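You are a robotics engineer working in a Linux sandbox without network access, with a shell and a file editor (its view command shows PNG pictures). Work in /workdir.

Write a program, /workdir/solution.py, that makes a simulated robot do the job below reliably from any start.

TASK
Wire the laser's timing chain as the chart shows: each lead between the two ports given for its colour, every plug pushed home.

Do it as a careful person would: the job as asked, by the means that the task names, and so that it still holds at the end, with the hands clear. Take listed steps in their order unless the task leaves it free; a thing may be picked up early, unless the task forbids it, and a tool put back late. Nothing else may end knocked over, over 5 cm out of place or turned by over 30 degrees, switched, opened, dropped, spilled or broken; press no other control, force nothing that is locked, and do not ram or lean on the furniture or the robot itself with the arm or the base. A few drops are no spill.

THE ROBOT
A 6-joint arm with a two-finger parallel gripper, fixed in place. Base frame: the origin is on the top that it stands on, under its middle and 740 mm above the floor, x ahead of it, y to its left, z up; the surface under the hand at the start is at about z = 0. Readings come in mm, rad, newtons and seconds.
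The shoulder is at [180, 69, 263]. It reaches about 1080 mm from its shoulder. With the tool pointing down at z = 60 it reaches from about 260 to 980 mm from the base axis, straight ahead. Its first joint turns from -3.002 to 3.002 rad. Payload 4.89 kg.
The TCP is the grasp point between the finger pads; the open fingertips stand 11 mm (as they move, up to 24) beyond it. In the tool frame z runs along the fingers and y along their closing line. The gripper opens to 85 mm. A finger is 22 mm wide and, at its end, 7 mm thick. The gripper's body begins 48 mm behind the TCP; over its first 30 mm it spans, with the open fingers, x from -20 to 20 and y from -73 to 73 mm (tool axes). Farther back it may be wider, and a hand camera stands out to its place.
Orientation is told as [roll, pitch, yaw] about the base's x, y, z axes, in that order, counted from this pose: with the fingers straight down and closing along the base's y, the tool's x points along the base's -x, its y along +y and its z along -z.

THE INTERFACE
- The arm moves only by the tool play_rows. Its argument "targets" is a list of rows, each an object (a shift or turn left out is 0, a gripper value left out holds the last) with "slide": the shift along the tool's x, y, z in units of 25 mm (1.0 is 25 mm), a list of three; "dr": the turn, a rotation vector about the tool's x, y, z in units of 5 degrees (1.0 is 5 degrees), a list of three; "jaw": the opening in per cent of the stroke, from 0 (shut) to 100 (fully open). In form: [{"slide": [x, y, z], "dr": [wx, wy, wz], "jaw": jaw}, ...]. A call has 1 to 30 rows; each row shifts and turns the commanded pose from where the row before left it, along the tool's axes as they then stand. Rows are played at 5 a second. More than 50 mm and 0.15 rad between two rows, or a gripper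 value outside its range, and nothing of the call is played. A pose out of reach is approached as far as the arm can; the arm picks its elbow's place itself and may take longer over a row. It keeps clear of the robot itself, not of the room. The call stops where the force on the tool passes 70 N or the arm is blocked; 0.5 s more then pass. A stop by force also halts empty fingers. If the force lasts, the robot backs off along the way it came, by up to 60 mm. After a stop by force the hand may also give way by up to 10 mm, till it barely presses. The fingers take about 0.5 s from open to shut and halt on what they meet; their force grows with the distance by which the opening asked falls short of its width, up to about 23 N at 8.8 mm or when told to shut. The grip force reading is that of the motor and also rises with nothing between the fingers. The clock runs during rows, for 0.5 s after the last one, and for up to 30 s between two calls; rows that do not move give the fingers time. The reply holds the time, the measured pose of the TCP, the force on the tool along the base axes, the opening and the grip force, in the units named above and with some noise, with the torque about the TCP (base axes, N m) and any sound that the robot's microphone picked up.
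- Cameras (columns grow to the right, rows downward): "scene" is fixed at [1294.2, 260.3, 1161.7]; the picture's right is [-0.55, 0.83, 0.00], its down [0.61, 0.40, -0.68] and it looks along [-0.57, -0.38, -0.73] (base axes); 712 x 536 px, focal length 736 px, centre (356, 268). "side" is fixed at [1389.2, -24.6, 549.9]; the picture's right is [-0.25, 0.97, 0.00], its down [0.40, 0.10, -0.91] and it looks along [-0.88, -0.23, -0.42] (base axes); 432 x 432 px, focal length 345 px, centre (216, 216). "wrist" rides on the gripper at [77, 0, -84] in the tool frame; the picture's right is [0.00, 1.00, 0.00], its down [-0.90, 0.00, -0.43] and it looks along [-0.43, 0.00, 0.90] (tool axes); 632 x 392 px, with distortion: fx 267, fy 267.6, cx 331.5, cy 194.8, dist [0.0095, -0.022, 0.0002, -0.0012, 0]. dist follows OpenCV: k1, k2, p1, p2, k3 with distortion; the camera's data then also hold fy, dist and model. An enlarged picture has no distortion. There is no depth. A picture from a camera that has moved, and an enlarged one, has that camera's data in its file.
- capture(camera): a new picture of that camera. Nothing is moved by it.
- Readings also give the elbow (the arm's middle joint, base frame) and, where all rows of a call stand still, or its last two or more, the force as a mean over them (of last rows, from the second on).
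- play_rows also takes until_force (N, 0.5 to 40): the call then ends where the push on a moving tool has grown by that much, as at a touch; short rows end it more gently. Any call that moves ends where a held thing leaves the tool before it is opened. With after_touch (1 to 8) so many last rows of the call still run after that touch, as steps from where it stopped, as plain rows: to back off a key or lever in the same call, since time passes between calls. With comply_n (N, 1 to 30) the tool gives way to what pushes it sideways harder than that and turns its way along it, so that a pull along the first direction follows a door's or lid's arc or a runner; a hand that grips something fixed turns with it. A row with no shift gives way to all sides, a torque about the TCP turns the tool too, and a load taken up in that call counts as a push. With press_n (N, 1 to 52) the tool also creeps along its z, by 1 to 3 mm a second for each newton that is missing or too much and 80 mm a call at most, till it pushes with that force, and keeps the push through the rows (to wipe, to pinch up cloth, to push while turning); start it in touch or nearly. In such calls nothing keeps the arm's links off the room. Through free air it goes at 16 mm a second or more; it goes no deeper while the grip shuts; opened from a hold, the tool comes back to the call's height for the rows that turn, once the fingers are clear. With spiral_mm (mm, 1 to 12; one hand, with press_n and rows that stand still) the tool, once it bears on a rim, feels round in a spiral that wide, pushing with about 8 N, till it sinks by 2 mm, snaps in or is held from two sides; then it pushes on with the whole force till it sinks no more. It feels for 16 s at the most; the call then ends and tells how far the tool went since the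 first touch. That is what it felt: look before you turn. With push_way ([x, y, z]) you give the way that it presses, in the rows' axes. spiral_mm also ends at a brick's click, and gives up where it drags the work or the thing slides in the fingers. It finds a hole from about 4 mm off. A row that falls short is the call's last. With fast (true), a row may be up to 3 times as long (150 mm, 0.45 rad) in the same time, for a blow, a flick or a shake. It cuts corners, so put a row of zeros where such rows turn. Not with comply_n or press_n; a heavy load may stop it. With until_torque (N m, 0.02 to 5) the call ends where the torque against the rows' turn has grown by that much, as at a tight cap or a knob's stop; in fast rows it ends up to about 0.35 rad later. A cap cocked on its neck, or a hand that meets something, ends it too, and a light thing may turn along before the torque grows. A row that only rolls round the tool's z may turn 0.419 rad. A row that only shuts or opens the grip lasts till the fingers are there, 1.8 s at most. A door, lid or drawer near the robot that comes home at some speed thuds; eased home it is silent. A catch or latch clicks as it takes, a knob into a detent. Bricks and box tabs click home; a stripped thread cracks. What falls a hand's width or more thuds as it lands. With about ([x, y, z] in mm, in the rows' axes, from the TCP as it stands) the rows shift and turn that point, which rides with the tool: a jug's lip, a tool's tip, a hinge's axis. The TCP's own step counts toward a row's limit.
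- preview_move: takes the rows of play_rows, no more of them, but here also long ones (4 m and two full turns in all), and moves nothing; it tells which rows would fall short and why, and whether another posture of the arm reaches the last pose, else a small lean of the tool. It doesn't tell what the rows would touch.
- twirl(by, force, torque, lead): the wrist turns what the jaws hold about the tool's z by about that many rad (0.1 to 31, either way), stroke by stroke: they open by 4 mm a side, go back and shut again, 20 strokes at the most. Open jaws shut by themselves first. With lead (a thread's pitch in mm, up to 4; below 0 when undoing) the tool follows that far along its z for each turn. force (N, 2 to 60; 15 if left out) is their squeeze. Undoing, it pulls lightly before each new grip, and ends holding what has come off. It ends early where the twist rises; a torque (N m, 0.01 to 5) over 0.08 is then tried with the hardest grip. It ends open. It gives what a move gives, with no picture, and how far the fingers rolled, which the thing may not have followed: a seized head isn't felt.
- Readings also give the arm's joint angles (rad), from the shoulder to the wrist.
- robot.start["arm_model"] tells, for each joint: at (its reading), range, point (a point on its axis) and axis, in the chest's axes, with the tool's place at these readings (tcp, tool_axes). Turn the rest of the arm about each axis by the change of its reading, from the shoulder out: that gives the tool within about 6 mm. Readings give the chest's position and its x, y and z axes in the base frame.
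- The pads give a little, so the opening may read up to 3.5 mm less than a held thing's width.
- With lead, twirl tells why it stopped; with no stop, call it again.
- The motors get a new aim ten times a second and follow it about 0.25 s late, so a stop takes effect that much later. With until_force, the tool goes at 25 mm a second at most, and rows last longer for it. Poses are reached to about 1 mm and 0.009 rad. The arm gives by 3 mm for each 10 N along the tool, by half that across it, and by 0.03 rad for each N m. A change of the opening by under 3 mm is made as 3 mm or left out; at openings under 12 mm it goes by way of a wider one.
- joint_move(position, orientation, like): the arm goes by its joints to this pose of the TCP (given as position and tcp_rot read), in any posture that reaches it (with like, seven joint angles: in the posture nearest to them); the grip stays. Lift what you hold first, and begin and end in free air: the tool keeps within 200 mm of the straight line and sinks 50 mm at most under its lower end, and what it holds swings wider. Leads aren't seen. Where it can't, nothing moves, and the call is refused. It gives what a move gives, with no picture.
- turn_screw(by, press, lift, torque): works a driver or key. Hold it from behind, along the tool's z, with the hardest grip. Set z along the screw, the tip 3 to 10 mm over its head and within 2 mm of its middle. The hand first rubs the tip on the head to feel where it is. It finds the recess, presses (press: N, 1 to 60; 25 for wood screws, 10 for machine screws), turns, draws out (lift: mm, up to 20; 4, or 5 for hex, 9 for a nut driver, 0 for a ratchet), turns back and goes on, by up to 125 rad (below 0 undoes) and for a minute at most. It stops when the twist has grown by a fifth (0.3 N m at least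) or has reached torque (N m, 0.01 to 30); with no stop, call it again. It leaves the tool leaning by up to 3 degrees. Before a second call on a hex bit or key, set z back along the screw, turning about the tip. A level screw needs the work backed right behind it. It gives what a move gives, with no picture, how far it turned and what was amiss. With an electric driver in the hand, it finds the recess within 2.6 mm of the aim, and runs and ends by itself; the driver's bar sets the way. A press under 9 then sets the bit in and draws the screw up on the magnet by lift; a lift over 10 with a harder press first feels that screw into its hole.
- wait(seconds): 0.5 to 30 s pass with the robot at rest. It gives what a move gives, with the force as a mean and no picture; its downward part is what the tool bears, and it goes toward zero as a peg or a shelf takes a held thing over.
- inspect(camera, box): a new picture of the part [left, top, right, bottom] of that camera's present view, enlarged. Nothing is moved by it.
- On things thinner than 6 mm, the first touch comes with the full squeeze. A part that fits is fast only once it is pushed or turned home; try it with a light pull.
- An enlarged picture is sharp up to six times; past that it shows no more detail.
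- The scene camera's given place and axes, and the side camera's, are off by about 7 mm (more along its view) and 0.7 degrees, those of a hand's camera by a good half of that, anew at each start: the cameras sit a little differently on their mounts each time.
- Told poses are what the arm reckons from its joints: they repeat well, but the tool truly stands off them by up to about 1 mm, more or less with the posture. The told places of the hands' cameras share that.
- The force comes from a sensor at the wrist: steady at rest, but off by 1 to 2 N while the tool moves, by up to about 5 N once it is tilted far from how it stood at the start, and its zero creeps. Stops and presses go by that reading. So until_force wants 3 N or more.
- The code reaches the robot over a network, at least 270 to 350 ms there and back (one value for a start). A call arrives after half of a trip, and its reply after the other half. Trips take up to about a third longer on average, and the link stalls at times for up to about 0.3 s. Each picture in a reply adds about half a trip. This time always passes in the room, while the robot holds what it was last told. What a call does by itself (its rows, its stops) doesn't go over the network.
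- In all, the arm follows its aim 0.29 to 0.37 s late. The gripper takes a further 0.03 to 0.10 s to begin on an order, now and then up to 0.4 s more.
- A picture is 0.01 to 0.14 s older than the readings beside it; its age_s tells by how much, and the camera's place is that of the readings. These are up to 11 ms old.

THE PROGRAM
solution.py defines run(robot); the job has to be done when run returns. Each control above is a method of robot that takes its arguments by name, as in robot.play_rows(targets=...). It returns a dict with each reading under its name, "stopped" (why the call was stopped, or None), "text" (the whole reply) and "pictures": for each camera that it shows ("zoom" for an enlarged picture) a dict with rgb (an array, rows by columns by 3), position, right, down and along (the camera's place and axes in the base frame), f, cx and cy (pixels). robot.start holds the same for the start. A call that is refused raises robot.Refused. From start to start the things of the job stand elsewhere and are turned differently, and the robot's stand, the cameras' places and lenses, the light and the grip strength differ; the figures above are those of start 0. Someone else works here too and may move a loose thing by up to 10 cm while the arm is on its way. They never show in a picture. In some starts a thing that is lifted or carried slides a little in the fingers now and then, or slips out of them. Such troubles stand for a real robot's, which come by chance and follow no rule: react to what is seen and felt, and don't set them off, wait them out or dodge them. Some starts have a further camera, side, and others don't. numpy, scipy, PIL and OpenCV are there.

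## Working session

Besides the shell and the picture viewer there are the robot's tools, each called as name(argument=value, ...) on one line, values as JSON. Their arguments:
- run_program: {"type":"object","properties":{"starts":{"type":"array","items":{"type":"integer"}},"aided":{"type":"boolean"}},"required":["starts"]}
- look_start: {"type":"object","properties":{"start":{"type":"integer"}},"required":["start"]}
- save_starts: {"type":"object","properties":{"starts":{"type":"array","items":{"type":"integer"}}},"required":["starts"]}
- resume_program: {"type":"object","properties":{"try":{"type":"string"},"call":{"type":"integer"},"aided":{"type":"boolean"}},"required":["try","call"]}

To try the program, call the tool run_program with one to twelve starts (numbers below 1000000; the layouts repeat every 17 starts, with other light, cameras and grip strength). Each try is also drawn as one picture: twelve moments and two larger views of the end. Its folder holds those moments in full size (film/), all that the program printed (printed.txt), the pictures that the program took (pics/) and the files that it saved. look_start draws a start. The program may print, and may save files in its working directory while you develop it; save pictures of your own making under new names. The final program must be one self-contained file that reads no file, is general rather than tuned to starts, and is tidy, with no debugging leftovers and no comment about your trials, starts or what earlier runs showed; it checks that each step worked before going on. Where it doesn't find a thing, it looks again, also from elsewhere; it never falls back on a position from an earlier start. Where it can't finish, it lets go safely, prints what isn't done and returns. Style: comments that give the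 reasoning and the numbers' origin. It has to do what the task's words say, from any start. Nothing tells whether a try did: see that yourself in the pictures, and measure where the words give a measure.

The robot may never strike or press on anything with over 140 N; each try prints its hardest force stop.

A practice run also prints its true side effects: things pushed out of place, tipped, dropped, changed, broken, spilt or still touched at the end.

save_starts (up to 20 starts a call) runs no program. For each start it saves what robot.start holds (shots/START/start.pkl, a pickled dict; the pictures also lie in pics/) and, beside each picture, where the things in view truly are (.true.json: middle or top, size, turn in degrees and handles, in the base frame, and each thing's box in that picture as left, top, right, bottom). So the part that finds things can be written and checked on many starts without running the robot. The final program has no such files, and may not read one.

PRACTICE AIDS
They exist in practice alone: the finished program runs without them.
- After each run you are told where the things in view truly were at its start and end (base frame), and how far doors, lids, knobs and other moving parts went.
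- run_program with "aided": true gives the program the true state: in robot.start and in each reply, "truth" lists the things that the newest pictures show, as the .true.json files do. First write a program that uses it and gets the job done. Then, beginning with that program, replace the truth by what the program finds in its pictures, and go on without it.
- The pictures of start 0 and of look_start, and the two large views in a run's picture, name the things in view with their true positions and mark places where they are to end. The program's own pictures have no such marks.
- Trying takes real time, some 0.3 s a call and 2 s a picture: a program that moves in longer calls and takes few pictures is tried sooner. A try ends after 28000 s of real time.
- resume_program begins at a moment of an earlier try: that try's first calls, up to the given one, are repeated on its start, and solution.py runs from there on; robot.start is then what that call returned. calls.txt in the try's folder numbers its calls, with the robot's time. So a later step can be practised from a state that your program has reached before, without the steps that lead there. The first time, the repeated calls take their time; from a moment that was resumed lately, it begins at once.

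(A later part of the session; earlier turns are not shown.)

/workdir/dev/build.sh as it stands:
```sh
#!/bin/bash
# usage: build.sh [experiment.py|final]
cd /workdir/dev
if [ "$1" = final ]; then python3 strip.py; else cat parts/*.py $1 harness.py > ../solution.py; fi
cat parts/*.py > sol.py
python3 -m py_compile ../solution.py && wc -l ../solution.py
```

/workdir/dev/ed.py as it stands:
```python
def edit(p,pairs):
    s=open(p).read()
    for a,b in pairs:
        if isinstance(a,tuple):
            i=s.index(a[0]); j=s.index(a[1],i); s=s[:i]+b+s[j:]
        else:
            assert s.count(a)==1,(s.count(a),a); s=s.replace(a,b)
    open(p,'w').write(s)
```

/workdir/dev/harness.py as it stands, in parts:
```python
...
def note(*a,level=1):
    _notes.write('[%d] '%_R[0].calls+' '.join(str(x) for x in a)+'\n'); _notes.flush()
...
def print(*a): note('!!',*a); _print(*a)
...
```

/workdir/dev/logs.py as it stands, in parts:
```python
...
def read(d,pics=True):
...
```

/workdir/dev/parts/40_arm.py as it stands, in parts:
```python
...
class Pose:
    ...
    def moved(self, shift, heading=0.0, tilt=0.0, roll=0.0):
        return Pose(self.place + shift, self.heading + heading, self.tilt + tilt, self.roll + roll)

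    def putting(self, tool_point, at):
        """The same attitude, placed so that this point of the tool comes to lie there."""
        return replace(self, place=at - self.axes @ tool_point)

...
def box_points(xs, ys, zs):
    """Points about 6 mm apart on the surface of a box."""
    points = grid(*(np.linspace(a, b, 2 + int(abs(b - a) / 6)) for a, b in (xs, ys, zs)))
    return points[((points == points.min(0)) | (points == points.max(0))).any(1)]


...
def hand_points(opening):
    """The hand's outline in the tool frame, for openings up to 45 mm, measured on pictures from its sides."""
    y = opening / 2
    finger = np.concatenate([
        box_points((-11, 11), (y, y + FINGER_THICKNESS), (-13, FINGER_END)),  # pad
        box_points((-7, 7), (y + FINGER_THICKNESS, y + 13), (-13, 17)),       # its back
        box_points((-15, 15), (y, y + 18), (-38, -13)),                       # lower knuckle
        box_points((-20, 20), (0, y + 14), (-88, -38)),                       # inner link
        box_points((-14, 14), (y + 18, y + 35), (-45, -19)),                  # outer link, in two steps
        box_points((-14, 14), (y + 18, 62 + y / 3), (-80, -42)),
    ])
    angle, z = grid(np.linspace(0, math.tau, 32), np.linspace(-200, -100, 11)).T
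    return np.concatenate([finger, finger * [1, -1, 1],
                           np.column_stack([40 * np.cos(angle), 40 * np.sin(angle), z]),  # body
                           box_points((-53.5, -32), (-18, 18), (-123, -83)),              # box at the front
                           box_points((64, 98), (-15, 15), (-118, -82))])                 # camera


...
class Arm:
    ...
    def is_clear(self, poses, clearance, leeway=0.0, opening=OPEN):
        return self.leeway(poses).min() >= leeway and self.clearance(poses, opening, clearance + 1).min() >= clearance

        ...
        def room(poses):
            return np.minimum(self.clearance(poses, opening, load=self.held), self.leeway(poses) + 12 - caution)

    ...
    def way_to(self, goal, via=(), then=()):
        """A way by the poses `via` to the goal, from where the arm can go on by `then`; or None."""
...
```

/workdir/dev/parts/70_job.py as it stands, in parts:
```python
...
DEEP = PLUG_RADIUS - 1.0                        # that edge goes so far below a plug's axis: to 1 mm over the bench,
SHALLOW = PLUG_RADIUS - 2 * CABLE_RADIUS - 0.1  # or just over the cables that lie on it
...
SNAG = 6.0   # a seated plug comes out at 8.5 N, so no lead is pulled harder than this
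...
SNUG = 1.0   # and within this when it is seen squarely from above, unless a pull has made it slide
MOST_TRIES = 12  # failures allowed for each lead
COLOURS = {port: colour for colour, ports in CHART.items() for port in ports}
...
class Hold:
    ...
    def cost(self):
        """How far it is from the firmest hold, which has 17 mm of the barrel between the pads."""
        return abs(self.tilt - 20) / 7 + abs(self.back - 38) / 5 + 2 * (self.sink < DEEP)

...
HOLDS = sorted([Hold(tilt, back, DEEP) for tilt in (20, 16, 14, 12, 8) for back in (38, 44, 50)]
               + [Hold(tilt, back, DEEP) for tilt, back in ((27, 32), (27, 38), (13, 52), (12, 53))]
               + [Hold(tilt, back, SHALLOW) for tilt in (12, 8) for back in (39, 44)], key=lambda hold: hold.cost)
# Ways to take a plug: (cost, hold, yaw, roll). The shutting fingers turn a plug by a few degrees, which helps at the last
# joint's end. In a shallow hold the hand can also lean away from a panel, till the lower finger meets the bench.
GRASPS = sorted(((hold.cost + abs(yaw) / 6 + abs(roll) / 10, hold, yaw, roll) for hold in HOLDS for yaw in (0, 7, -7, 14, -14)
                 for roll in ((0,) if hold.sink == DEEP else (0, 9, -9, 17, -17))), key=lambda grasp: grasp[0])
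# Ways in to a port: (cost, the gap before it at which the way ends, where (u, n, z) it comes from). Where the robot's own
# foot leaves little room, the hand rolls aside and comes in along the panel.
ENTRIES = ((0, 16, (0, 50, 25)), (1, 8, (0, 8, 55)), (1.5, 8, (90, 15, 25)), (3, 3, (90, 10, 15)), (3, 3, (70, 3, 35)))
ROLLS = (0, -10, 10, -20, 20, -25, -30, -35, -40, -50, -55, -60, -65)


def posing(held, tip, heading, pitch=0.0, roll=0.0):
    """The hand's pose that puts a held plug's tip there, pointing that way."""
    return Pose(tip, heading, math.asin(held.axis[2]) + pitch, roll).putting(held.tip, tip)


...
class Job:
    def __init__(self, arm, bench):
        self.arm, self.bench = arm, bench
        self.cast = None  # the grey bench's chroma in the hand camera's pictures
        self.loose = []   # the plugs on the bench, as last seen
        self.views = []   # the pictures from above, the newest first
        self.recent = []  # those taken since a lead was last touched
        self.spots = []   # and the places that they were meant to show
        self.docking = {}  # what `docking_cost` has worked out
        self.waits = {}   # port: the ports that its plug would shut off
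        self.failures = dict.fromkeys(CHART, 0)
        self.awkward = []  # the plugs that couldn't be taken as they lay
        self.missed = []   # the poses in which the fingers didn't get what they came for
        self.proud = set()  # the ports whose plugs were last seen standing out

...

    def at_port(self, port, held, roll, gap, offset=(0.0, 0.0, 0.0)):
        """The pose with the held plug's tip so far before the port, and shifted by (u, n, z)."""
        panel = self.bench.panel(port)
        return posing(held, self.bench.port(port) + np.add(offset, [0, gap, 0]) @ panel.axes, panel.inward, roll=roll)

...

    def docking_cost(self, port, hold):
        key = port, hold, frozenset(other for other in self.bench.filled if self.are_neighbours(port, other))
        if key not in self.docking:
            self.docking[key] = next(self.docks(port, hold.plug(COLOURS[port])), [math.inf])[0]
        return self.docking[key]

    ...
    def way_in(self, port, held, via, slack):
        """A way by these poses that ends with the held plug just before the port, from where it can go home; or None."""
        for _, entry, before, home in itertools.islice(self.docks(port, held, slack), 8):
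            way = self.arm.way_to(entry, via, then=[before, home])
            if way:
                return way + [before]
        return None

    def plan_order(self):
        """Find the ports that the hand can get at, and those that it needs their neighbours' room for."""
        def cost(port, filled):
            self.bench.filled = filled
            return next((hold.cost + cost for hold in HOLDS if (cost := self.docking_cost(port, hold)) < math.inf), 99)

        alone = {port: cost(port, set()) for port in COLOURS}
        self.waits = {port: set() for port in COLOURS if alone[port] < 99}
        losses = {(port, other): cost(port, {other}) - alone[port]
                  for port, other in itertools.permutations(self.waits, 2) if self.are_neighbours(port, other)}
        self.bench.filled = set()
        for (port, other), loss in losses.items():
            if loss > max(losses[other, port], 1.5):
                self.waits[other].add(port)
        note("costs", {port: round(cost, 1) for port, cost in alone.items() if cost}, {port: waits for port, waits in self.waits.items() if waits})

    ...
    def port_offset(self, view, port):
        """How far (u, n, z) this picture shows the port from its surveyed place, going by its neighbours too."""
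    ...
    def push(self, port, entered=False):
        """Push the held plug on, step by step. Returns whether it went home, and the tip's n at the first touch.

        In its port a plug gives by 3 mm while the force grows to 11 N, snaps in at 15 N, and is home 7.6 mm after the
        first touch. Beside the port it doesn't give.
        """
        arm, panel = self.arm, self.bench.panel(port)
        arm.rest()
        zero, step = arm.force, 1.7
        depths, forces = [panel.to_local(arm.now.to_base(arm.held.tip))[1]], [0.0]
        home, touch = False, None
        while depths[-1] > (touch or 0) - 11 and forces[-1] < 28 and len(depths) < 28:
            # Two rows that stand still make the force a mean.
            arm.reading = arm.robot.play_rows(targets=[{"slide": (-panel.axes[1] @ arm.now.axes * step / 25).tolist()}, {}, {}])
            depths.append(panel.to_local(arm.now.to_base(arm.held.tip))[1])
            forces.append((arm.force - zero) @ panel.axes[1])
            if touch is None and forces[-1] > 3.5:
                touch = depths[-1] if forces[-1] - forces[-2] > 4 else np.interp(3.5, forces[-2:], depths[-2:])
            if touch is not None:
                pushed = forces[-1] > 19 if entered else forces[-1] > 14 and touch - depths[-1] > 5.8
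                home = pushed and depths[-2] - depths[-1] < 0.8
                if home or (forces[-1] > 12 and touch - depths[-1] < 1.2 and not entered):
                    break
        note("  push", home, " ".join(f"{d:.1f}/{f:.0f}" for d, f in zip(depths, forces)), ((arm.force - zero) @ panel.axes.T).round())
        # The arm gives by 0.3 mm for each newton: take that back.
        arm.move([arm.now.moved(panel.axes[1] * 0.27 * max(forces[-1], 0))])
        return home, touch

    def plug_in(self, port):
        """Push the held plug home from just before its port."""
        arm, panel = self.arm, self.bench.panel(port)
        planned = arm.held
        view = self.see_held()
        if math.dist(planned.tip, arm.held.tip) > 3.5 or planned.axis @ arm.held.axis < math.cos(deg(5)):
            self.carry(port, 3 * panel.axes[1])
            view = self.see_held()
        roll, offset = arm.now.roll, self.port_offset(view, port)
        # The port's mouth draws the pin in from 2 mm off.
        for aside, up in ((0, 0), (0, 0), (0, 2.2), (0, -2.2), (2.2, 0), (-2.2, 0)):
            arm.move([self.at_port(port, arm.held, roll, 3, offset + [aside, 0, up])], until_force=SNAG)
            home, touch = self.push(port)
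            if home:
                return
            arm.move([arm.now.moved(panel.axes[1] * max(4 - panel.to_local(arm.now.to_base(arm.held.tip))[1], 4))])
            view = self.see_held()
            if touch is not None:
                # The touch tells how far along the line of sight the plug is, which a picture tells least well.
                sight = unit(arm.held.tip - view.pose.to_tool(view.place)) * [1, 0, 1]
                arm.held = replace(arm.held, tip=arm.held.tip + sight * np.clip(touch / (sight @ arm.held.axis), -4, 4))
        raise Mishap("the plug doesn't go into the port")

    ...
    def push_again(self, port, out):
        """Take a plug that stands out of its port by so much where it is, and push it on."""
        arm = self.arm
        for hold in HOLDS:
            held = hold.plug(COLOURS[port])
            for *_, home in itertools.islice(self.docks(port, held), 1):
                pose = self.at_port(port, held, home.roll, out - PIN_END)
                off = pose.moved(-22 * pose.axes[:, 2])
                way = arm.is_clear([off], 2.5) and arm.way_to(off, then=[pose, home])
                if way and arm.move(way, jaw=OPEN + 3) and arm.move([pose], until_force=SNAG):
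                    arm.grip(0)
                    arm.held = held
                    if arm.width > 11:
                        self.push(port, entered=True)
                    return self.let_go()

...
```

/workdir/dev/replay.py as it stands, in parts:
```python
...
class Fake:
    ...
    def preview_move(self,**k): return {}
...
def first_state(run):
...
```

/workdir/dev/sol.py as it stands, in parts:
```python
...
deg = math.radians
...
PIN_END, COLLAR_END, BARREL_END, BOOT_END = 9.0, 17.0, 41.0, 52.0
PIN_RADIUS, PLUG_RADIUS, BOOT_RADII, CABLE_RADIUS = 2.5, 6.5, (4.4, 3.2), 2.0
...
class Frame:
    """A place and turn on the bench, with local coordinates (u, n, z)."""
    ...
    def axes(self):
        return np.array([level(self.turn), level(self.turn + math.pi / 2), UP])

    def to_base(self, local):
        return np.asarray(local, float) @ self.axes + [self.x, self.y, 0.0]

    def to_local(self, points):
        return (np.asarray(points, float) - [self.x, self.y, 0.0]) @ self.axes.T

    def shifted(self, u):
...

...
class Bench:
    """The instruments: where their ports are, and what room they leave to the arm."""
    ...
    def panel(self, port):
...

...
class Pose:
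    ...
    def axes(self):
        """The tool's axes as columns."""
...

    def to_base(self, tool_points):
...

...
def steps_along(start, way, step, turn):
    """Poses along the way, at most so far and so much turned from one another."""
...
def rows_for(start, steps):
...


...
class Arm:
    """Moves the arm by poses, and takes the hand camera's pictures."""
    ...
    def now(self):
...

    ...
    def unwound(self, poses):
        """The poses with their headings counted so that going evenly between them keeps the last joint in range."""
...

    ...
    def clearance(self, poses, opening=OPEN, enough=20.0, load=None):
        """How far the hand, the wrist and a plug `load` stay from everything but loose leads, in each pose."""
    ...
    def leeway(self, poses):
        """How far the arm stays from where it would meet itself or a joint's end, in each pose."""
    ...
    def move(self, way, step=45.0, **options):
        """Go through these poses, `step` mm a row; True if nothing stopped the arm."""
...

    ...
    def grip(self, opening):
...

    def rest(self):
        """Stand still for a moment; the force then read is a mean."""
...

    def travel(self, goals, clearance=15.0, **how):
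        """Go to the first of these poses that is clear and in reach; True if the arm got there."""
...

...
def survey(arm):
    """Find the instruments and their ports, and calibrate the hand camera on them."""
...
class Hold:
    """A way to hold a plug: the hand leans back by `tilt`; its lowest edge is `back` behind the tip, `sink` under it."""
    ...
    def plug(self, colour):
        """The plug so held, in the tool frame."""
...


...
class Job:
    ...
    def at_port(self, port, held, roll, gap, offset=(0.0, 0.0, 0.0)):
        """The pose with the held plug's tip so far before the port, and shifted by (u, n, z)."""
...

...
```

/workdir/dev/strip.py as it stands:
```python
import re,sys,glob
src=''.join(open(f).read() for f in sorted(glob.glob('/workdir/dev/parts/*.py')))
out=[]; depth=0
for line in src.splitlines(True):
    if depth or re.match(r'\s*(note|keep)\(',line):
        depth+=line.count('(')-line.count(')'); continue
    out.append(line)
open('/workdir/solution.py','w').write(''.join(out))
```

run_program(starts=[7], aided=true)

```text
start 7: the program ran to its end; ended at 127 s after 104 calls; force stops 0; side effects: none; picture: runs/032_start7/film.png
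truly, at the start (base frame, mm): green lead middle [838.0, -11.0, 3.0]; green plug middle [681.0, 18.0, 7.0], turned -82.0 degrees; green plug middle [679.0, -25.0, 7.0], turned 77.0 degrees; white lead middle [245.0, -24.0, 3.0]; white plug middle [386.0, 59.0, 7.0], turned -79.0 degrees; white plug middle [396.0, 17.0, 7.0], turned 107.0 degrees; red lead middle [622.0, -248.0, 3.0]; red plug middle [468.0, -211.0, 7.0], turned 78.0 degrees; red plug middle [459.0, -253.0, 7.0], turned 34.0 degrees; orange lead middle [317.0, -2.0, 4.0]; orange plug middle [471.0, -51.0, 6.0], turned -113.0 degrees; orange plug middle [449.0, -89.0, 7.0], turned -112.0 degrees; yellow lead middle [815.0, -228.0, 3.0]; yellow plug middle [658.0, -193.0, 7.0], turned -53.0 degrees; yellow plug middle [656.0, -246.0, 7.0], turned 114.0 degrees; blue lead middle [236.0, -205.0, 3.0]
truly, at the end (base frame, mm): green lead middle [838.0, -11.0, 3.0]; green plug middle [681.0, 18.0, 7.0], turned -82.0 degrees; green plug middle [679.0, -25.0, 7.0], turned 77.0 degrees; white lead middle [245.0, -24.0, 3.0]; white plug middle [386.0, 59.0, 7.0], turned -79.0 degrees; white plug middle [396.0, 17.0, 7.0], turned 107.0 degrees; red lead middle [622.0, -248.0, 3.0]; red plug middle [468.0, -211.0, 7.0], turned 78.0 degrees; red plug middle [459.0, -253.0, 7.0], turned 34.0 degrees; orange lead middle [317.0, -2.0, 4.0]; orange plug middle [471.0, -51.0, 6.0], turned -113.0 degrees; orange plug middle [449.0, -89.0, 7.0], turned -112.0 degrees; yellow lead middle [815.0, -228.0, 3.0]; yellow plug middle [658.0, -193.0, 7.0], turned -53.0 degrees; yellow plug middle [656.0, -246.0, 7.0], turned 114.0 degrees; blue lead middle [236.0, -205.0, 3.0]
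[  96.44 -260.67   38.91] -11.39139842080817 12.3
True
2.4  10 -0|-3       -1|0        -0|0        0|1         
2.4  14 -6|-8       -6|-5       -6|-3       -4|-3       
2.4  18 -11|-13     -12|-11     -11|-9      -10|-8      
2.4  22 -16|-19     -17|-16     -16|-15     -16|-13     
1.0  10 0|-2        0|0         0|0         2|1         
1.0  14 -5|-8       -6|-3       -4|-3       -4|-2       
1.0  18 -10|-13     -10|-9      -10|-8      -8|-8       
1.0  22 -16|-18     -16|-15     -16|-13     -14|-13     
True
tilt 16 True model -5.25  -2.1/0 -3.8/0 -5.7/-0 -6.2/1 -6.8/7 [-0.  7.  2.] [-0.75, 0.65, 0.99]
tilt 12 True model 3.0  6.7/0 4.8/0 2.6/0 1.6/0 1.3/7 [-3.  7.  0.] [-0.7, 0.46, 0.78]
tilt 8 False model 11.0  14.9/-0 14.9/0 14.9/-0 10.0/1 9.3/8 [-1.  8.  0.] [-0.73, 0.5, 0.94]
tilt 20 True model -13.75  -10.3/-0 -13.1/0 -13.7/0 -15.1/4 [-1.  4.  0.] [-0.62, 0.52, 0.69]
down  3.0(5.0)/-0 1.5(3.3)/-0 0.0(1.3)/-0 -1.5(0.4)/-0 -3.0(-0.9)/0 -4.5(-3.6)/0 -6.0(-4.4)/-0 -7.5(-5.0)/0
real 36 s, cpu 4 s
```

```bash
cd /workdir/dev; cat > exp_l7c.py <<'EOF'
import re
def run(robot):
    arm = Arm(robot); bench = survey(arm); job = Job(arm, bench); arm.grip(13)
    port='TRIG'; P=bench.panel(port); print(bench.port(port), math.degrees(P.turn), arm.width)
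    def pose(tilt,roll,gap,sink=2.4,off=(0,0,0)): return job.at_port(port,Hold(tilt,38,sink).plug('red'),deg(roll),gap,off)
    print(arm.travel([pose(20,-50,20,off=(170,40,60))],5))
    def ok(p,tilt,roll,sink):
        way=arm.unwound([pose(tilt,roll,-30,sink,(120,0,0)),pose(tilt,roll,-30,sink)])
        steps=steps_along(arm.now,way,60,0.3)+arm.unwound([p])
        return not robot.preview_move(targets=rows_for(arm.now,steps)).get('would fall short')
    for sink in (2.4,4.0):
      for tilt in (16,22):
        line=''
        for roll in (-68,-72,-76,-80,-84):
            gaps=np.arange(-30,20,0.5); ps=[pose(tilt,roll,g,sink) for g in gaps]
            l=arm.leeway(ps); hi=gaps[::-1][np.argmax(l[::-1]>=0)]
            a,b=hi-6,hi+10
            for _ in range(5):
                m=(a+b)/2
                if ok(pose(tilt,roll,m,sink),tilt,roll,sink): a=m
                else: b=m
            line+='%-14s'%('%.1f|%.1f'%(hi,a))
        print(sink,'%3d'%tilt,line)
    print(arm.move([pose(18,-62,15,off=(120,0,30))]))
    for roll in (-72,-78,-84):
        dzs=np.arange(-10,30,0.25); c=arm.clearance([pose(18,roll,10,off=(70,0,d)) for d in dzs],13); d0=dzs[np.argmax(c>=0)]
        print(arm.move([pose(18,roll,10,off=(70,0,25)),pose(18,roll,10,off=(70,0,d0))],step=10)); arm.rest(); z=arm.force; out=''
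        for dz in np.arange(d0-1.5,d0-20,-1.5):
            p=pose(18,roll,10,off=(70,0,dz))
            arm.reading=robot.play_rows(targets=rows_for(arm.now,arm.unwound([p]))+[{},{}])
            f=(arm.force-z)@P.axes.T; out+=' %.1f/%.0f'%(arm.now.to_base(Hold(18,38,2.4).plug('red').tip)[2]-bench.port_height,f[2])
            if np.linalg.norm(f)>4: break
        print('down',roll,'model',d0,out,arm.reading['ft_torque'])
        arm.move([pose(18,roll,10,off=(70,0,25))],step=10)
    arm.move([pose(18,-60,20,off=(120,20,50))],step=10)
EOF
./build.sh exp_l7c.py; head -40 exp_tol2.py; ls ../runs | head -40 | tr '\n' ' '
```

```text
1903 ../solution.py

def restore(robot,path):
    import pickle
    a,frames,ph,cast,px,v=pickle.load(open(path,'rb'))
    arm=Arm.__new__(Arm); arm.__dict__.update(a); arm.robot=robot
    w=View.__new__(View); w.__dict__.update(arm.wide); arm.wide=w
    arm.held=Plug(**arm.held)
    b=arm.bench=Bench(Frame(0,0,0)); b.frames={k:Frame(**f) for k,f in frames.items()}; b.port_height=ph
    return arm,b,cast
def run(robot):
    arm,bench,cast=restore(robot,'/workdir/dev/state016.pkl')
    arm.rest()
    port='B'; f=bench.panel(port)
    arm.held=Plug('yellow',np.array([-26.3,0,31.8]),np.array([-math.cos(deg(20)),0,math.sin(deg(20))]))
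    def at(n,du=0,dz=0,dt=0,dh=0):
        return Pose(np.zeros(3),f.inward+deg(dh),deg(20+dt)).putting(arm.held.tip,bench.port(port)+f.axes[1]*n+UP*dz+f.axes[0]*du)
    def tip(): return ((arm.now.to_base(arm.held.tip)-bench.port(port))@f.axes.T).round(1)
    def F(): return (arm.force@f.axes.T).round(1)
    def pic(): arm.look([around(arm.now.to_base([-10,0,25.]),28)])
    def truth():
        r=robot.capture(camera='wrist')
        return [np.round((np.array(t['centre'])-bench.port(port))@f.axes.T,1) for t in r['truth'] if t['name']=='yellow plug' and t['centre'][2]>25]
    arm.move([at(5,.8,0)]); arm.move([at(3,.8,0)]); pic(); print(truth())
    for k in range(26):
        arm.reading=robot.play_rows(targets=[{'slide':(arm.held.axis/25).tolist()}]+[{}]*2); print(k,tip(),F(),arm.reading.get('sound',''),end=';')
        if k%4==3: pic(); print(truth())
        if F()[1]>36: break
    pic(); print(truth())
    for k in range(16):
        arm.reading=robot.play_rows(targets=[{'slide':(-2*arm.held.axis/25).tolist()}]+[{}]*2); print(k,tip()[1],F()[1],end=';')
    pic(); print(truth())
010_start10 010_start11 010_start12 010_start13 010_start14 010_start15 010_start16 010_start9 011_start0 012_start0 013_start0 014_start0 015_start0 015_start10 015_start13 015_start26 015_start28 016_start0 017_start0 018_start0 019_start0 020_start0 020_start1 020_start3 021_start1 021_start10 021_start11 021_start3 021_start5 021_start6 021_start8 021_start9 022_start0 022_start2 022_start4 022_start5 023_start2 023_start4 023_start5 024_start0 
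```

run_program(starts=[24], aided=true)

```text
start 24: the program ran to its end; ended at 116 s after 150 calls; force stops 0; side effects: none; picture: runs/033_start24/film.png
truly, at the start (base frame, mm): green lead middle [838.0, -11.0, 3.0]; green plug middle [681.0, 18.0, 7.0], turned -82.0 degrees; green plug middle [679.0, -25.0, 7.0], turned 77.0 degrees; white lead middle [245.0, -24.0, 3.0]; white plug middle [386.0, 59.0, 7.0], turned -79.0 degrees; white plug middle [396.0, 17.0, 7.0], turned 107.0 degrees; red lead middle [622.0, -248.0, 3.0]; red plug middle [468.0, -211.0, 7.0], turned 78.0 degrees; red plug middle [459.0, -253.0, 7.0], turned 34.0 degrees; orange lead middle [317.0, -2.0, 4.0]; orange plug middle [471.0, -51.0, 6.0], turned -113.0 degrees; orange plug middle [449.0, -89.0, 7.0], turned -112.0 degrees; yellow lead middle [815.0, -228.0, 3.0]; yellow plug middle [658.0, -193.0, 7.0], turned -53.0 degrees; yellow plug middle [656.0, -246.0, 7.0], turned 114.0 degrees; blue lead middle [236.0, -205.0, 3.0]
truly, at the end (base frame, mm): green lead middle [838.0, -11.0, 3.0]; green plug middle [681.0, 18.0, 7.0], turned -82.0 degrees; green plug middle [679.0, -25.0, 7.0], turned 77.0 degrees; white lead middle [245.0, -24.0, 3.0]; white plug middle [386.0, 59.0, 7.0], turned -79.0 degrees; white plug middle [396.0, 17.0, 7.0], turned 107.0 degrees; red lead middle [622.0, -248.0, 3.0]; red plug middle [468.0, -211.0, 7.0], turned 78.0 degrees; red plug middle [459.0, -253.0, 7.0], turned 34.0 degrees; orange lead middle [317.0, -2.0, 4.0]; orange plug middle [471.0, -51.0, 6.0], turned -113.0 degrees; orange plug middle [449.0, -89.0, 7.0], turned -112.0 degrees; yellow lead middle [815.0, -228.0, 3.0]; yellow plug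 middle [658.0, -193.0, 7.0], turned -53.0 degrees; yellow plug middle [656.0, -246.0, 7.0], turned 114.0 degrees; blue lead middle [237.0, -205.0, 3.0]
[  96.41 -260.18   39.18] -11.462042728103588 13.1
True
2.4  16 -8.5|-3.5     -7.0|-2.0     -4.0|-1.0     1.5|-0.5      15.0|9.0      
2.4  22 -16.5|-12.0   -15.5|-9.5    -12.5|-8.0    -8.0|-6.5     0.0|-6.0      
4.0  16 -9.5|-4.5     -8.0|-2.5     -5.5|-1.5     -1.0|-0.5     6.5|0.5       
4.0  22 -17.5|-13.5   -16.5|-10.5   -14.0|-8.5    -10.0|-6.5    -4.0|-6.5     
True
True
down -72 model 3.5  1.5/-0 1.2/-0 -2.0/-0 -1.7/1 -3.6/4 [-0.09, -0.85, 0.05]
True
down -78 model 11.25  9.7/-0 8.7/-0 7.3/4 6.0/9 [-0.07, -1.03, 0.01]
True
down -84 model 18.5  17.3/4 15.7/9 [-0.07, -1.06, 0.09]
real 41 s, cpu 4 s
```

```bash
cd /workdir/dev; cat t15.py; python3 - <<'EOF'
from ed import edit
edit('parts/40_arm.py',[
('''    """The hand's outline in the tool frame, for openings up to 45 mm, measured on pictures from its sides."""''',
 '''    """The hand's outline in the tool frame, for openings up to 45 mm, measured on pictures and by light touches."""'''),
('''        box_points((-14, 14), (y + 18, y + 35), (-45, -19)),                  # outer link, in two steps
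        box_points((-14, 14), (y + 18, 62 + y / 3), (-80, -42)),
''','''        box_points((-14, 14), (y + 18, y + 35), (-45, -19)),                  # outer link, in three steps
        box_points((-14, 14), (y + 18, 56 + y / 3), (-80, -45)),
        box_points((-14, 14), (56, 65 + y / 3), (-80, -71)),
'''),
('box_points((-53.5, -32), (-18, 18), (-123, -83)),  ','box_points((-52.3, -32), (-18, 18), (-123, -83)),  '),
])
edit('parts/70_job.py',[
('''               + [Hold(tilt, back, SHALLOW) for tilt in (12, 8) for back in (39, 44)], key=lambda hold: hold.cost)
''','''               + [Hold(tilt, back, SHALLOW) for tilt in (12, 8) for back in (39, 44)] + [Hold(19, 33, 4.0)],
               key=lambda hold: hold.cost)
'''),
('for roll in ((0,) if hold.sink == DEEP else (0, 9, -9, 17, -17)))','for roll in ((0, 9, -9, 17, -17) if hold.sink == SHALLOW else (0,)))'),
('''ROLLS = (0, -10, 10, -20, 20, -25, -30, -35, -40, -50, -55, -60, -65)
''','''ROLLS = (0, -10, 10, -20, 20, -25, -30, -35, -40, -50, -55, -60, -65)
# Where none of these fits, the hand lies as flat as the bench allows, brings the tip by these places (u, n, z) to the
# port's mouth, and swings about it a little to pass between the panel and the foot.
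FLAT = deg(-71)
SQUEEZE = ((90, 10, 15), (12, 3, 0), (1, 1.2, 0))
SWINGS = np.radians(np.arange(-4, 4.1, 0.25))
'''),
('''        self.waits = {}   # port: the ports that its plug would shut off
''','''        self.waits = {}   # port: the ports that its plug would shut off
        self.cramped = set()  # the ports that the hand has to squeeze in to
'''),
(('    def at_port(self','    def docking_cost'),'''    def room(self, poses):
        """What these poses leave between the shut hand and anything else. `leeway` is 2.5 mm too wary of the foot's corner."""
        return np.minimum(self.arm.clearance(poses, 2 * PLUG_RADIUS, 5), self.arm.leeway(poses) + 2.5)

    def at_port(self, port, held, roll, place):
        """The pose with the held plug's tip at this place (u, n, z) from the port."""
        panel = self.bench.panel(port)
        tip = self.bench.port(port) + np.asarray(place) @ panel.axes
        if port not in self.cramped:
            return posing(held, tip, panel.inward, roll=roll)
        poses = [posing(held, tip, panel.inward, swing, roll) for swing in SWINGS]
        return poses[np.argmax(self.room(poses) - 20 * np.abs(SWINGS))]

    def docks(self, port, held, slack=0.0):
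        """Ways to bring a held plug home, the roomy ones first: (cost, [entry, just before the port, ..., home])."""
        arm = self.arm
        if port in self.cramped:
            way = [self.at_port(port, held, FLAT, place) for place in (*SQUEEZE, (0, -PIN_END, 0))]
            if self.room(steps_along(way[0], way, 10.0, 1.0)).min() > 1 - slack / 3:
                yield 9, way
            return
        for (tight, leeway), roll in itertools.product(((0, 6), (3, -slack)), ROLLS):
            home = self.at_port(port, held, deg(roll), (0, -PIN_END, 0))
            for cost, *places in ENTRIES if arm.is_clear([home], 2.5 - slack / 3, leeway) else ():
                way = [self.at_port(port, held, deg(roll), place) for place in places]
                if arm.is_clear(steps_along(way[0], way, 25.0, 1.0), 4 - slack / 3, leeway):
                    yield tight + abs(roll) / 10 + cost, way + [home]

'''),
(('# Ways in to a port: (cost','ROLLS = (0'),'''# Ways in to a port: their cost, and the tip's first and last place (u, n, z) before it. Where the robot's own foot leaves
# little room, the hand rolls aside and comes in along the panel.
ENTRIES = ((0, (0, 66, 25), (0, 16, 0)), (1, (0, 16, 55), (0, 8, 0)), (1.5, (90, 23, 25), (0, 8, 0)),
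           (3, (90, 13, 15), (0, 3, 0)), (3, (70, 6, 35), (0, 3, 0)))
'''),
('''        key = port, hold, frozenset(''','''        key = port, hold, port in self.cramped, frozenset('''),
('''        for _, entry, before, home in itertools.islice(self.docks(port, held, slack), 8):
            way = self.arm.way_to(entry, via, then=[before, home])
            if way:
                return way + [before]
''','''        for _, (entry, *rest) in itertools.islice(self.docks(port, held, slack), 8):
            way = self.arm.way_to(entry, via, then=rest)
            if way:
                return way + rest[:1]
'''),
('''        alone = {port: cost(port, set()) for port in COLOURS}
''','''        self.cramped = {port for port in COLOURS if cost(port, set()) == 99}
        alone = {port: cost(port, set()) for port in COLOURS}
'''),
('''        home, touch = False, None
        while depths[-1] > (touch or 0) - 11 and forces[-1] < 28 and len(depths) < 28:
            # Two rows that stand still make the force a mean.
            arm.reading = arm.robot.play_rows(targets=[{"slide": (-panel.axes[1] @ arm.now.axes * step / 25).tolist()}, {}, {}])
''','''        home, touch, start = False, None, arm.now
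        tilts = [start.tilt if port in self.cramped else self.at_port(port, arm.held, start.roll, (0, 0, 0)).tilt]
        while depths[-1] > (touch or 0) - 11 and forces[-1] < 28 and len(depths) < 28:
            now, aim = arm.now, max(depths[-1] - GIVE * forces[-1] - step, -PIN_END)
            tilts.append(self.at_port(port, arm.held, start.roll, (0, aim, 0)).tilt)
            goal = now.moved(0, tilt=tilts[-1] - tilts[-2]).putting(arm.held.tip, now.to_base(arm.held.tip) - step * panel.axes[1])
            # Two rows that stand still make the force a mean.
            arm.reading = arm.robot.play_rows(targets=rows_for(now, [goal]) + [{}, {}])
'''),
('''        # The arm gives by 0.3 mm for each newton: take that back.
        arm.move([arm.now.moved(panel.axes[1] * 0.27 * max(forces[-1], 0))])
''','''        arm.move([arm.now.moved(panel.axes[1] * GIVE * max(forces[-1], 0))])
'''),
('''MOST_TRIES = 12''','''GIVE = 0.27  # mm by which the arm gives for each newton
MOST_TRIES = 12'''),
('''        roll, offset = arm.now.roll, self.port_offset(view, port)
''','''        before, offset = arm.now, self.port_offset(view, port)
        mouth = SQUEEZE[-1] if port in self.cramped else (0, 3, 0)
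'''),
('''            arm.move([self.at_port(port, arm.held, roll, 3, offset + [aside, 0, up])], until_force=SNAG)
''','''            start = self.at_port(port, arm.held, before.roll, offset + mouth + [aside, 0, up])
            arm.move([start], until_force=SNAG)
            note("  start", ((arm.now.to_base(arm.held.tip) - self.bench.port(port)) @ panel.axes.T).round(1), (offset + mouth).round(1), round(math.degrees(start.tilt - math.asin(arm.held.axis[2])), 1), self.room([start, arm.now]).round(1), arm.reading["stopped"], "short" in arm.reading["text"])
'''),
('''            arm.move([arm.now.moved(panel.axes[1] * max(4 - panel.to_local(arm.now.to_base(arm.held.tip))[1], 4))])
''','''            out = max(4 - panel.to_local(arm.now.to_base(arm.held.tip))[1], 4)
            arm.move([start, before] if port in self.cramped else [arm.now.moved(panel.axes[1] * out)])
'''),
('''            for *_, home in itertools.islice(self.docks(port, held), 1):
                pose = self.at_port(port, held, home.roll, out - PIN_END)
''','''            for _, (*_, home) in itertools.islice(self.docks(port, held), 1):
                pose = self.at_port(port, held, home.roll, (0, out - PIN_END, 0))
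'''),
])
EOF
./build.sh empty.py; cat > t26.py <<'EOF'
from replay import *
import time
job=first_state('024_start7'); t=time.time(); job.docking={}; job.cramped=set(); job.plan_order(); print(time.time()-t, job.cramped)
arm=job.arm
for hold in [Hold(19,33,4.0),Hold(19,33,DEEP),Hold(19,33,2.4),Hold(19,31,4),Hold(19,35,4),Hold(17,33,4),Hold(21,33,4),Hold(22,35,5)]:
    held=hold.plug('blue')
    way=[job.at_port('TRIG',held,FLAT,p) for p in (*SQUEEZE,(0,-3,0),(0,-6,0),(0,-9,0))]
    print(hold,[round(math.degrees(p.tilt)-hold.tilt,1) for p in way],arm.clearance(way,13).round(1),arm.leeway(way).round(1), job.docking_cost('TRIG',hold))
print([h for h in HOLDS if job.docking_cost('TRIG',h)<99])
EOF
python3 t26.py
```

```text
"""offline: docks for all layouts"""
from sol import *
import sol,pickle,time,logs
sol.note=lambda *a: print(*a)
np.set_printoptions(precision=1,suppress=True,linewidth=200)
class R: start=logs.read('021_start5')[0][2]
for L,(tx,ty,t) in {0:(100,-455,0),1:(100,-405,0),3:(95,-423,0),8:(101,-386,0),11:(48,-431,0),2:(51,-355,0),7:(96,-261,0),4:(-145,-286,-45)}.items():
    arm=Arm(R); arm.bench=Bench(Frame(tx,ty,deg(t)).shifted(445)); job=Job(arm,arm.bench); t0=time.time(); print(L,end=' '); job.plan_order()
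    for port in('TRIG','CH 2'):
        print('   ',port,[(h.tilt,h.back,h.sink<DEEP,round(math.degrees(d[3].roll)),d[0]) for h in HOLDS for d in itertools.islice(job.docks(port,h.plug('red')),1)][:6],round(time.time()-t0,1))
1900 ../solution.py
costs {'TRIG': 12.1, 'CH 2': 7.0, 'MONITOR': 1.0, 'CH 1': 2.0} {'CH 2': {'TRIG'}, 'CH 1': {'TRIG', 'CH 2'}}
8.909762144088745 {'TRIG'}
Hold(tilt=19, back=33, sink=4.0) [0.0, -3.0, -3.5, -1.7, 0.0, 1.5] [18.2  4.3  2.   1.4  2.   2.1] [30.2  5.2 -1.  -0.9 -0.9 -0.4] 9
Hold(tilt=19, back=33, sink=5.5) [0.0, -3.2, -4.0, -2.0, -0.2, 1.2] [17.7  3.9  1.1  0.9  1.5  1.5] [30.1  4.2 -1.4 -1.4 -1.4 -0.8] 9
Hold(tilt=19, back=33, sink=2.4) [0.0, -2.8, -3.2, -1.2, 0.2, 1.8] [18.8  4.8  2.4  2.4  2.5  2.6] [30.4  6.3 -0.2 -0.5 -0.3  0. ] 9
Hold(tilt=19, back=31, sink=4) [0.0, -2.2, -2.5, -0.5, 1.0, 2.2] [18.2  4.   2.   2.   2.   1.3] [30.   5.3 -1.  -1.  -0.6  0.3] 9
Hold(tilt=19, back=35, sink=4) [0.0, -4.0, -4.0, -2.8, -1.0, 0.5] [18.2  4.7  2.9  1.3  1.9  2. ] [30.5  5.6 -1.7 -1.  -1.1 -0.8] inf
Hold(tilt=17, back=33, sink=4) [0.0, -1.2, -1.7, 0.3, 1.8, 3.5] [16.7  4.   1.4  1.3  1.3  1.9] [31.6  4.6 -1.4 -1.4 -1.  -0.9] 9
Hold(tilt=21, back=33, sink=4) [0.0, -4.0, -4.0, -3.5, -2.0, -0.2] [17.8  4.3  4.3  2.   2.1  2.7] [28.8  5.  -2.3 -0.6 -0.3 -0.3] inf
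Hold(tilt=22, back=35, sink=5) [0.0, -4.0, -4.0, -4.0, -4.0, -2.5] [17.3  3.9  3.9  3.9  2.1  2.2] [28.1  2.5 -5.2 -3.  -0.7 -0.5] inf
[Hold(tilt=19, back=33, sink=4.0)]
```

```bash
cd /workdir/dev; python3 - <<'EOF'
from ed import edit
edit('parts/70_job.py',[
('''        home, touch, start = False, None, arm.now
        tilts = [start.tilt if port in self.cramped else self.at_port(port, arm.held, start.roll, (0, 0, 0)).tilt]
''','''        home, touch, roll = False, None, arm.now.roll
        tilts = [self.at_port(port, arm.held, roll, (0, depths[0], 0)).tilt]
'''),
('self.at_port(port, arm.held, start.roll, (0, aim, 0))','self.at_port(port, arm.held, roll, (0, aim, 0))'),
('[Hold(19, 33, 4.0)]','[Hold(18, 32.5, 3.2)]'),
('np.arange(-4, 4.1, 0.25)','np.arange(-5, 5.1, 0.25)'),
])
EOF
./build.sh empty.py; sed -i 's/for hold in \[Hold(19,33,4.0).*\]:/for hold in [Hold(18,32.5,3.2),Hold(18,34.5,3.2),Hold(20,32.5,4.2)]:/' t26.py; python3 t26.py; cat > t15.py <<'EOF'
"""offline: docks for all layouts"""
from sol import *
import sol,pickle,time,logs
sol.note=lambda *a: print(*a)
np.set_printoptions(precision=1,suppress=True,linewidth=200)
class R: start=logs.read('021_start5')[0][2]
for L,(tx,ty,t) in {0:(100,-455,0),1:(100,-405,0),3:(95,-423,0),8:(101,-386,0),11:(48,-431,0),2:(51,-355,0),4:(-145,-286,-45)}.items():
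    arm=Arm(R); arm.bench=Bench(Frame(tx,ty,deg(t)).shifted(445)); job=Job(arm,arm.bench); t0=time.time(); print(L,end=' '); job.plan_order()
    for port in('TRIG',):
        print('   ',port,job.cramped,[(h.tilt,h.back,h.sink<DEEP,round(math.degrees(d[1][-1].roll)),d[0]) for h in HOLDS for d in itertools.islice(job.docks(port,h.plug('red')),1)][:6],round(time.time()-t0,1))
EOF
python3 t15.py; grep -h costs ../runs/030*/notes.txt ../runs/029*/notes.txt | cut -c1-200
```

```text
1900 ../solution.py
costs {'TRIG': 12.4, 'CH 2': 7.0, 'MONITOR': 1.0, 'CH 1': 2.0} {'CH 2': {'TRIG'}, 'CH 1': {'TRIG', 'CH 2'}}
10.53400707244873 {'TRIG'}
Hold(tilt=18, back=32.5, sink=3.2) [0.0, -1.8, -2.2, -0.2, 1.2, 2.8] [18.   4.3  1.9  1.8  1.9  2. ] [30.9  5.4 -0.8 -1.  -0.6 -0.2] 9
Hold(tilt=18, back=34.5, sink=3.2) [0.0, -2.8, -3.3, -1.2, 0.2, 1.8] [18.7  4.7  1.9  1.8  1.9  2. ] [31.2  5.7 -0.8 -1.1 -0.9 -0.5] 9
Hold(tilt=20, back=32.5, sink=4.2) [0.0, -3.8, -4.2, -2.2, -0.8, 0.8] [18.   4.4  2.   2.   2.1  2.2] [29.5  5.5 -0.8 -1.  -0.7 -0.2] 9
[Hold(tilt=18, back=32.5, sink=3.2)]
0 costs {'TRIG': 1.0} {}
    TRIG set() [(20, 38, False, -10, 1.0), (16, 38, False, 0, 3.0), (14, 38, False, 0, 1.5), (27, 38, False, -10, 2.0), (20, 44, False, -10, 2.0), (16, 44, False, -10, 1.0)] 0.8
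1 costs {'TRIG': 2.0, 'CH 2': 1.0, 'CH 1': 1.0} {}
    TRIG set() [(20, 38, False, -10, 2.0), (16, 38, False, -10, 2.0), (14, 38, False, -10, 2.0), (27, 38, False, -20, 3.5), (20, 44, False, -10, 2.5), (16, 44, False, -10, 2.0)] 1.0
3 costs {'TRIG': 2.0, 'CH 2': 1.0, 'CH 1': 1.0} {}
    TRIG set() [(20, 38, False, -10, 2.0), (16, 38, False, -10, 2.0), (14, 38, False, -10, 2.0), (27, 38, False, -10, 2.5), (20, 44, False, -10, 2.0), (16, 44, False, -10, 2.0)] 0.9
8 costs {'TRIG': 3.0, 'CH 2': 2.0, 'CH 1': 1.0} {}
    TRIG set() [(20, 38, False, -20, 3.0), (16, 38, False, -10, 2.0), (14, 38, False, -10, 2.0), (20, 44, False, -20, 5.0), (16, 44, False, -10, 2.5), (14, 44, False, -10, 2.0)] 1.3
11 costs {'TRIG': 3.0, 'CH 2': 2.0, 'CH 1': 1.0} {}
    TRIG set() [(20, 38, False, -20, 3.0), (27, 38, False, -20, 3.5), (20, 44, False, -20, 3.0), (16, 44, False, -20, 3.0), (27, 32, False, -20, 3.0), (20, 50, False, -20, 3.0)] 1.2
2 costs {'TRIG': 12.8, 'CH 2': 5.5, 'MONITOR': 1.0, 'CH 1': 3.0} {'CH 2': {'TRIG'}}
    TRIG set() [(13, 52, False, -30, 9.0), (12, 53, False, -30, 9.0)] 3.6
4 costs {'TRIG': 11.0, 'CH 2': 6.0, 'MONITOR': 1.0, 'CH 1': 3.0} {'CH 2': {'TRIG'}, 'CH 1': {'CH 2', 'TRIG'}}
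    TRIG set() [(20, 38, False, -65, 11.0), (16, 44, False, -65, 9.5), (16, 50, False, -60, 12.0), (14, 50, False, -60, 9.0), (13, 52, False, -60, 9.0), (12, 53, False, -60, 9.0)] 3.5
[37] costs {'TRIG': 12.0, 'CH 2': 6.0, 'MONITOR': 1.0, 'CH 1': 3.0} {'CH 2': {'TRIG'}, 'CH 1': {'TRIG', 'CH 2'}}
[37] costs {'TRIG': 12.0, 'CH 2': 6.0, 'MONITOR': 1.0, 'CH 1': 3.0} {'CH 2': {'TRIG'}, 'CH 1': {'TRIG', 'CH 2'}}
[37] costs {'TRIG': 12.0, 'CH 2': 6.0, 'MONITOR': 1.0, 'CH 1': 3.0} {'CH 2': {'TRIG'}, 'CH 1': {'TRIG', 'CH 2'}}
[38] costs {'TRIG': 11.0, 'CH 2': 6.0, 'MONITOR': 1.0, 'CH 1': 3.0} {'CH 2': {'TRIG'}, 'CH 1': {'CH 2', 'TRIG'}}
[35] costs {'TRIG': 2.0, 'CH 2': 1.0, 'CH 1': 1.0} {}
[36] costs {'TRIG': 13.1, 'CH 2': 8.5, 'MONITOR': 1.0, 'CH 1': 3.0} {'CH 2': {'TRIG'}}
[37] costs {'TRIG': 12.0, 'CH 2': 6.0, 'MONITOR': 1.0, 'CH 1': 3.0} {'CH 2': {'TRIG'}, 'CH 1': {'TRIG', 'CH 2'}}
[37] costs {'TRIG': 2.0, 'CH 2': 1.0, 'CH 1': 1.0} {}
[35] costs {'TRIG': 3.0, 'CH 2': 2.0, 'CH 1': 1.0} {}
[37] costs {'TRIG': 2.0, 'CH 2': 1.0, 'CH 1': 1.0} {}
```

run_program(starts=[7,24,41], aided=true)

```text
start 7: the program ran to its end; ended at 877 s after 457 calls; force stops 0; side effects: none; picture: runs/034_start7/film.png
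truly, at the start (base frame, mm): green lead middle [838.0, -11.0, 3.0]; green plug middle [681.0, 18.0, 7.0], turned -82.0 degrees; green plug middle [679.0, -25.0, 7.0], turned 77.0 degrees; white lead middle [245.0, -24.0, 3.0]; white plug middle [386.0, 59.0, 7.0], turned -79.0 degrees; white plug middle [396.0, 17.0, 7.0], turned 107.0 degrees; red lead middle [622.0, -248.0, 3.0]; red plug middle [468.0, -211.0, 7.0], turned 78.0 degrees; red plug middle [459.0, -253.0, 7.0], turned 34.0 degrees; orange lead middle [317.0, -2.0, 4.0]; orange plug middle [471.0, -51.0, 6.0], turned -113.0 degrees; orange plug middle [449.0, -89.0, 7.0], turned -112.0 degrees; yellow lead middle [815.0, -228.0, 3.0]; yellow plug middle [658.0, -193.0, 7.0], turned -53.0 degrees; yellow plug middle [656.0, -246.0, 7.0], turned 114.0 degrees; blue lead middle [236.0, -205.0, 3.0]
truly, at the end (base frame, mm): green lead middle [466.0, -151.0, 20.0]; green plug middle [370.0, -288.0, 40.0], turned 179.0 degrees; green plug middle [545.0, -288.0, 40.0], turned 124.0 degrees; white lead middle [283.0, -175.0, 19.0]; white plug middle [154.0, -255.0, 40.0], turned -11.0 degrees; white plug middle [455.0, -288.0, 40.0], turned 8.0 degrees; red lead middle [781.0, -239.0, 11.0]; red plug middle [815.0, -288.0, 40.0], turned 179.0 degrees; red plug middle [635.0, -288.0, 40.0], turned 1.0 degrees; orange lead middle [222.0, -153.0, 14.0]; orange plug middle [208.0, -266.0, 40.0], turned -8.0 degrees; orange plug middle [310.0, -288.0, 39.0], turned 165.0 degrees; yellow lead middle [741.0, -202.0, 14.0]; yellow plug middle [755.0, -288.0, 40.0], turned 178.0 degrees; yellow plug middle [590.0, -288.0, 40.0], turned 8.0 degrees; blue lead middle [306.0, -188.0, 14.0]
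All twelve plugs are home.
real 561 s, cpu 74 s

start 24: the program ran to its end; ended at 882 s after 453 calls; force stops 0; side effects: none; picture: runs/034_start24/film.png
truly, at the start (base frame, mm): green lead middle [838.0, -11.0, 3.0]; green plug middle [681.0, 18.0, 7.0], turned -82.0 degrees; green plug middle [679.0, -25.0, 7.0], turned 77.0 degrees; white lead middle [245.0, -24.0, 3.0]; white plug middle [386.0, 59.0, 7.0], turned -79.0 degrees; white plug middle [396.0, 17.0, 7.0], turned 107.0 degrees; red lead middle [622.0, -248.0, 3.0]; red plug middle [468.0, -211.0, 7.0], turned 78.0 degrees; red plug middle [459.0, -253.0, 7.0], turned 34.0 degrees; orange lead middle [317.0, -2.0, 4.0]; orange plug middle [471.0, -51.0, 6.0], turned -113.0 degrees; orange plug middle [449.0, -89.0, 7.0], turned -112.0 degrees; yellow lead middle [815.0, -228.0, 3.0]; yellow plug middle [658.0, -193.0, 7.0], turned -53.0 degrees; yellow plug middle [656.0, -246.0, 7.0], turned 114.0 degrees; blue lead middle [236.0, -205.0, 3.0]
truly, at the end (base frame, mm): green lead middle [402.0, -211.0, 27.0]; green plug middle [370.0, -288.0, 40.0], turned 175.0 degrees; green plug middle [545.0, -288.0, 40.0], turned 19.0 degrees; white lead middle [285.0, -183.0, 17.0]; white plug middle [154.0, -255.0, 39.0], turned -10.0 degrees; white plug middle [455.0, -288.0, 40.0], turned 28.0 degrees; red lead middle [746.0, -246.0, 20.0]; red plug middle [815.0, -288.0, 40.0], turned 11.0 degrees; red plug middle [635.0, -288.0, 40.0], turned 0.0 degrees; orange lead middle [268.0, -183.0, 19.0]; orange plug middle [310.0, -288.0, 40.0], turned 94.0 degrees; orange plug middle [208.0, -266.0, 40.0], turned -10.0 degrees; yellow lead middle [743.0, -197.0,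 15.0]; yellow plug middle [755.0, -288.0, 40.0], turned 16.0 degrees; yellow plug middle [591.0, -288.0, 40.0], turned 13.0 degrees; blue lead middle [306.0, -188.0, 13.0]
All twelve plugs are home.
real 600 s, cpu 75 s

start 41: the program ran to its end; ended at 1051 s after 515 calls; force stops 0; side effects: none; picture: runs/034_start41/film.png
truly, at the start (base frame, mm): green lead middle [838.0, -11.0, 3.0]; green plug middle [681.0, 18.0, 7.0], turned -82.0 degrees; green plug middle [679.0, -25.0, 7.0], turned 77.0 degrees; white lead middle [245.0, -24.0, 3.0]; white plug middle [386.0, 59.0, 7.0], turned -79.0 degrees; white plug middle [396.0, 17.0, 7.0], turned 107.0 degrees; red lead middle [622.0, -248.0, 3.0]; red plug middle [468.0, -211.0, 7.0], turned 78.0 degrees; red plug middle [459.0, -253.0, 7.0], turned 34.0 degrees; orange lead middle [317.0, -2.0, 4.0]; orange plug middle [471.0, -51.0, 6.0], turned -113.0 degrees; orange plug middle [449.0, -89.0, 7.0], turned -112.0 degrees; yellow lead middle [815.0, -228.0, 3.0]; yellow plug middle [658.0, -193.0, 7.0], turned -53.0 degrees; yellow plug middle [656.0, -246.0, 7.0], turned 114.0 degrees; blue lead middle [236.0, -205.0, 3.0]
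truly, at the end (base frame, mm): green lead middle [466.0, -151.0, 20.0]; green plug middle [370.0, -288.0, 40.0], turned -178.0 degrees; green plug middle [545.0, -288.0, 40.0], turned 34.0 degrees; white lead middle [300.0, -181.0, 22.0]; white plug middle [154.0, -255.0, 40.0], turned -11.0 degrees; white plug middle [455.0, -288.0, 40.0], turned 8.0 degrees; red lead middle [744.0, -249.0, 19.0]; red plug middle [815.0, -288.0, 40.0], turned -2.0 degrees; red plug middle [635.0, -288.0, 40.0], turned 0.0 degrees; orange lead middle [259.0, -167.0, 24.0]; orange plug middle [208.0, -266.0, 40.0], turned 168.0 degrees; orange plug middle [310.0, -288.0, 40.0], turned 180.0 degrees; yellow lead middle [741.0, -194.0, 15.0]; yellow plug middle [755.0, -288.0, 40.0], turned 9.0 degrees; yellow plug middle [590.0, -288.0, 40.0], turned 9.0 degrees; blue lead middle [307.0, -189.0, 14.0]
blue lead to TRIG: the port can't be reached with the plug held so
All twelve plugs are home.
real 670 s, cpu 83 s
```

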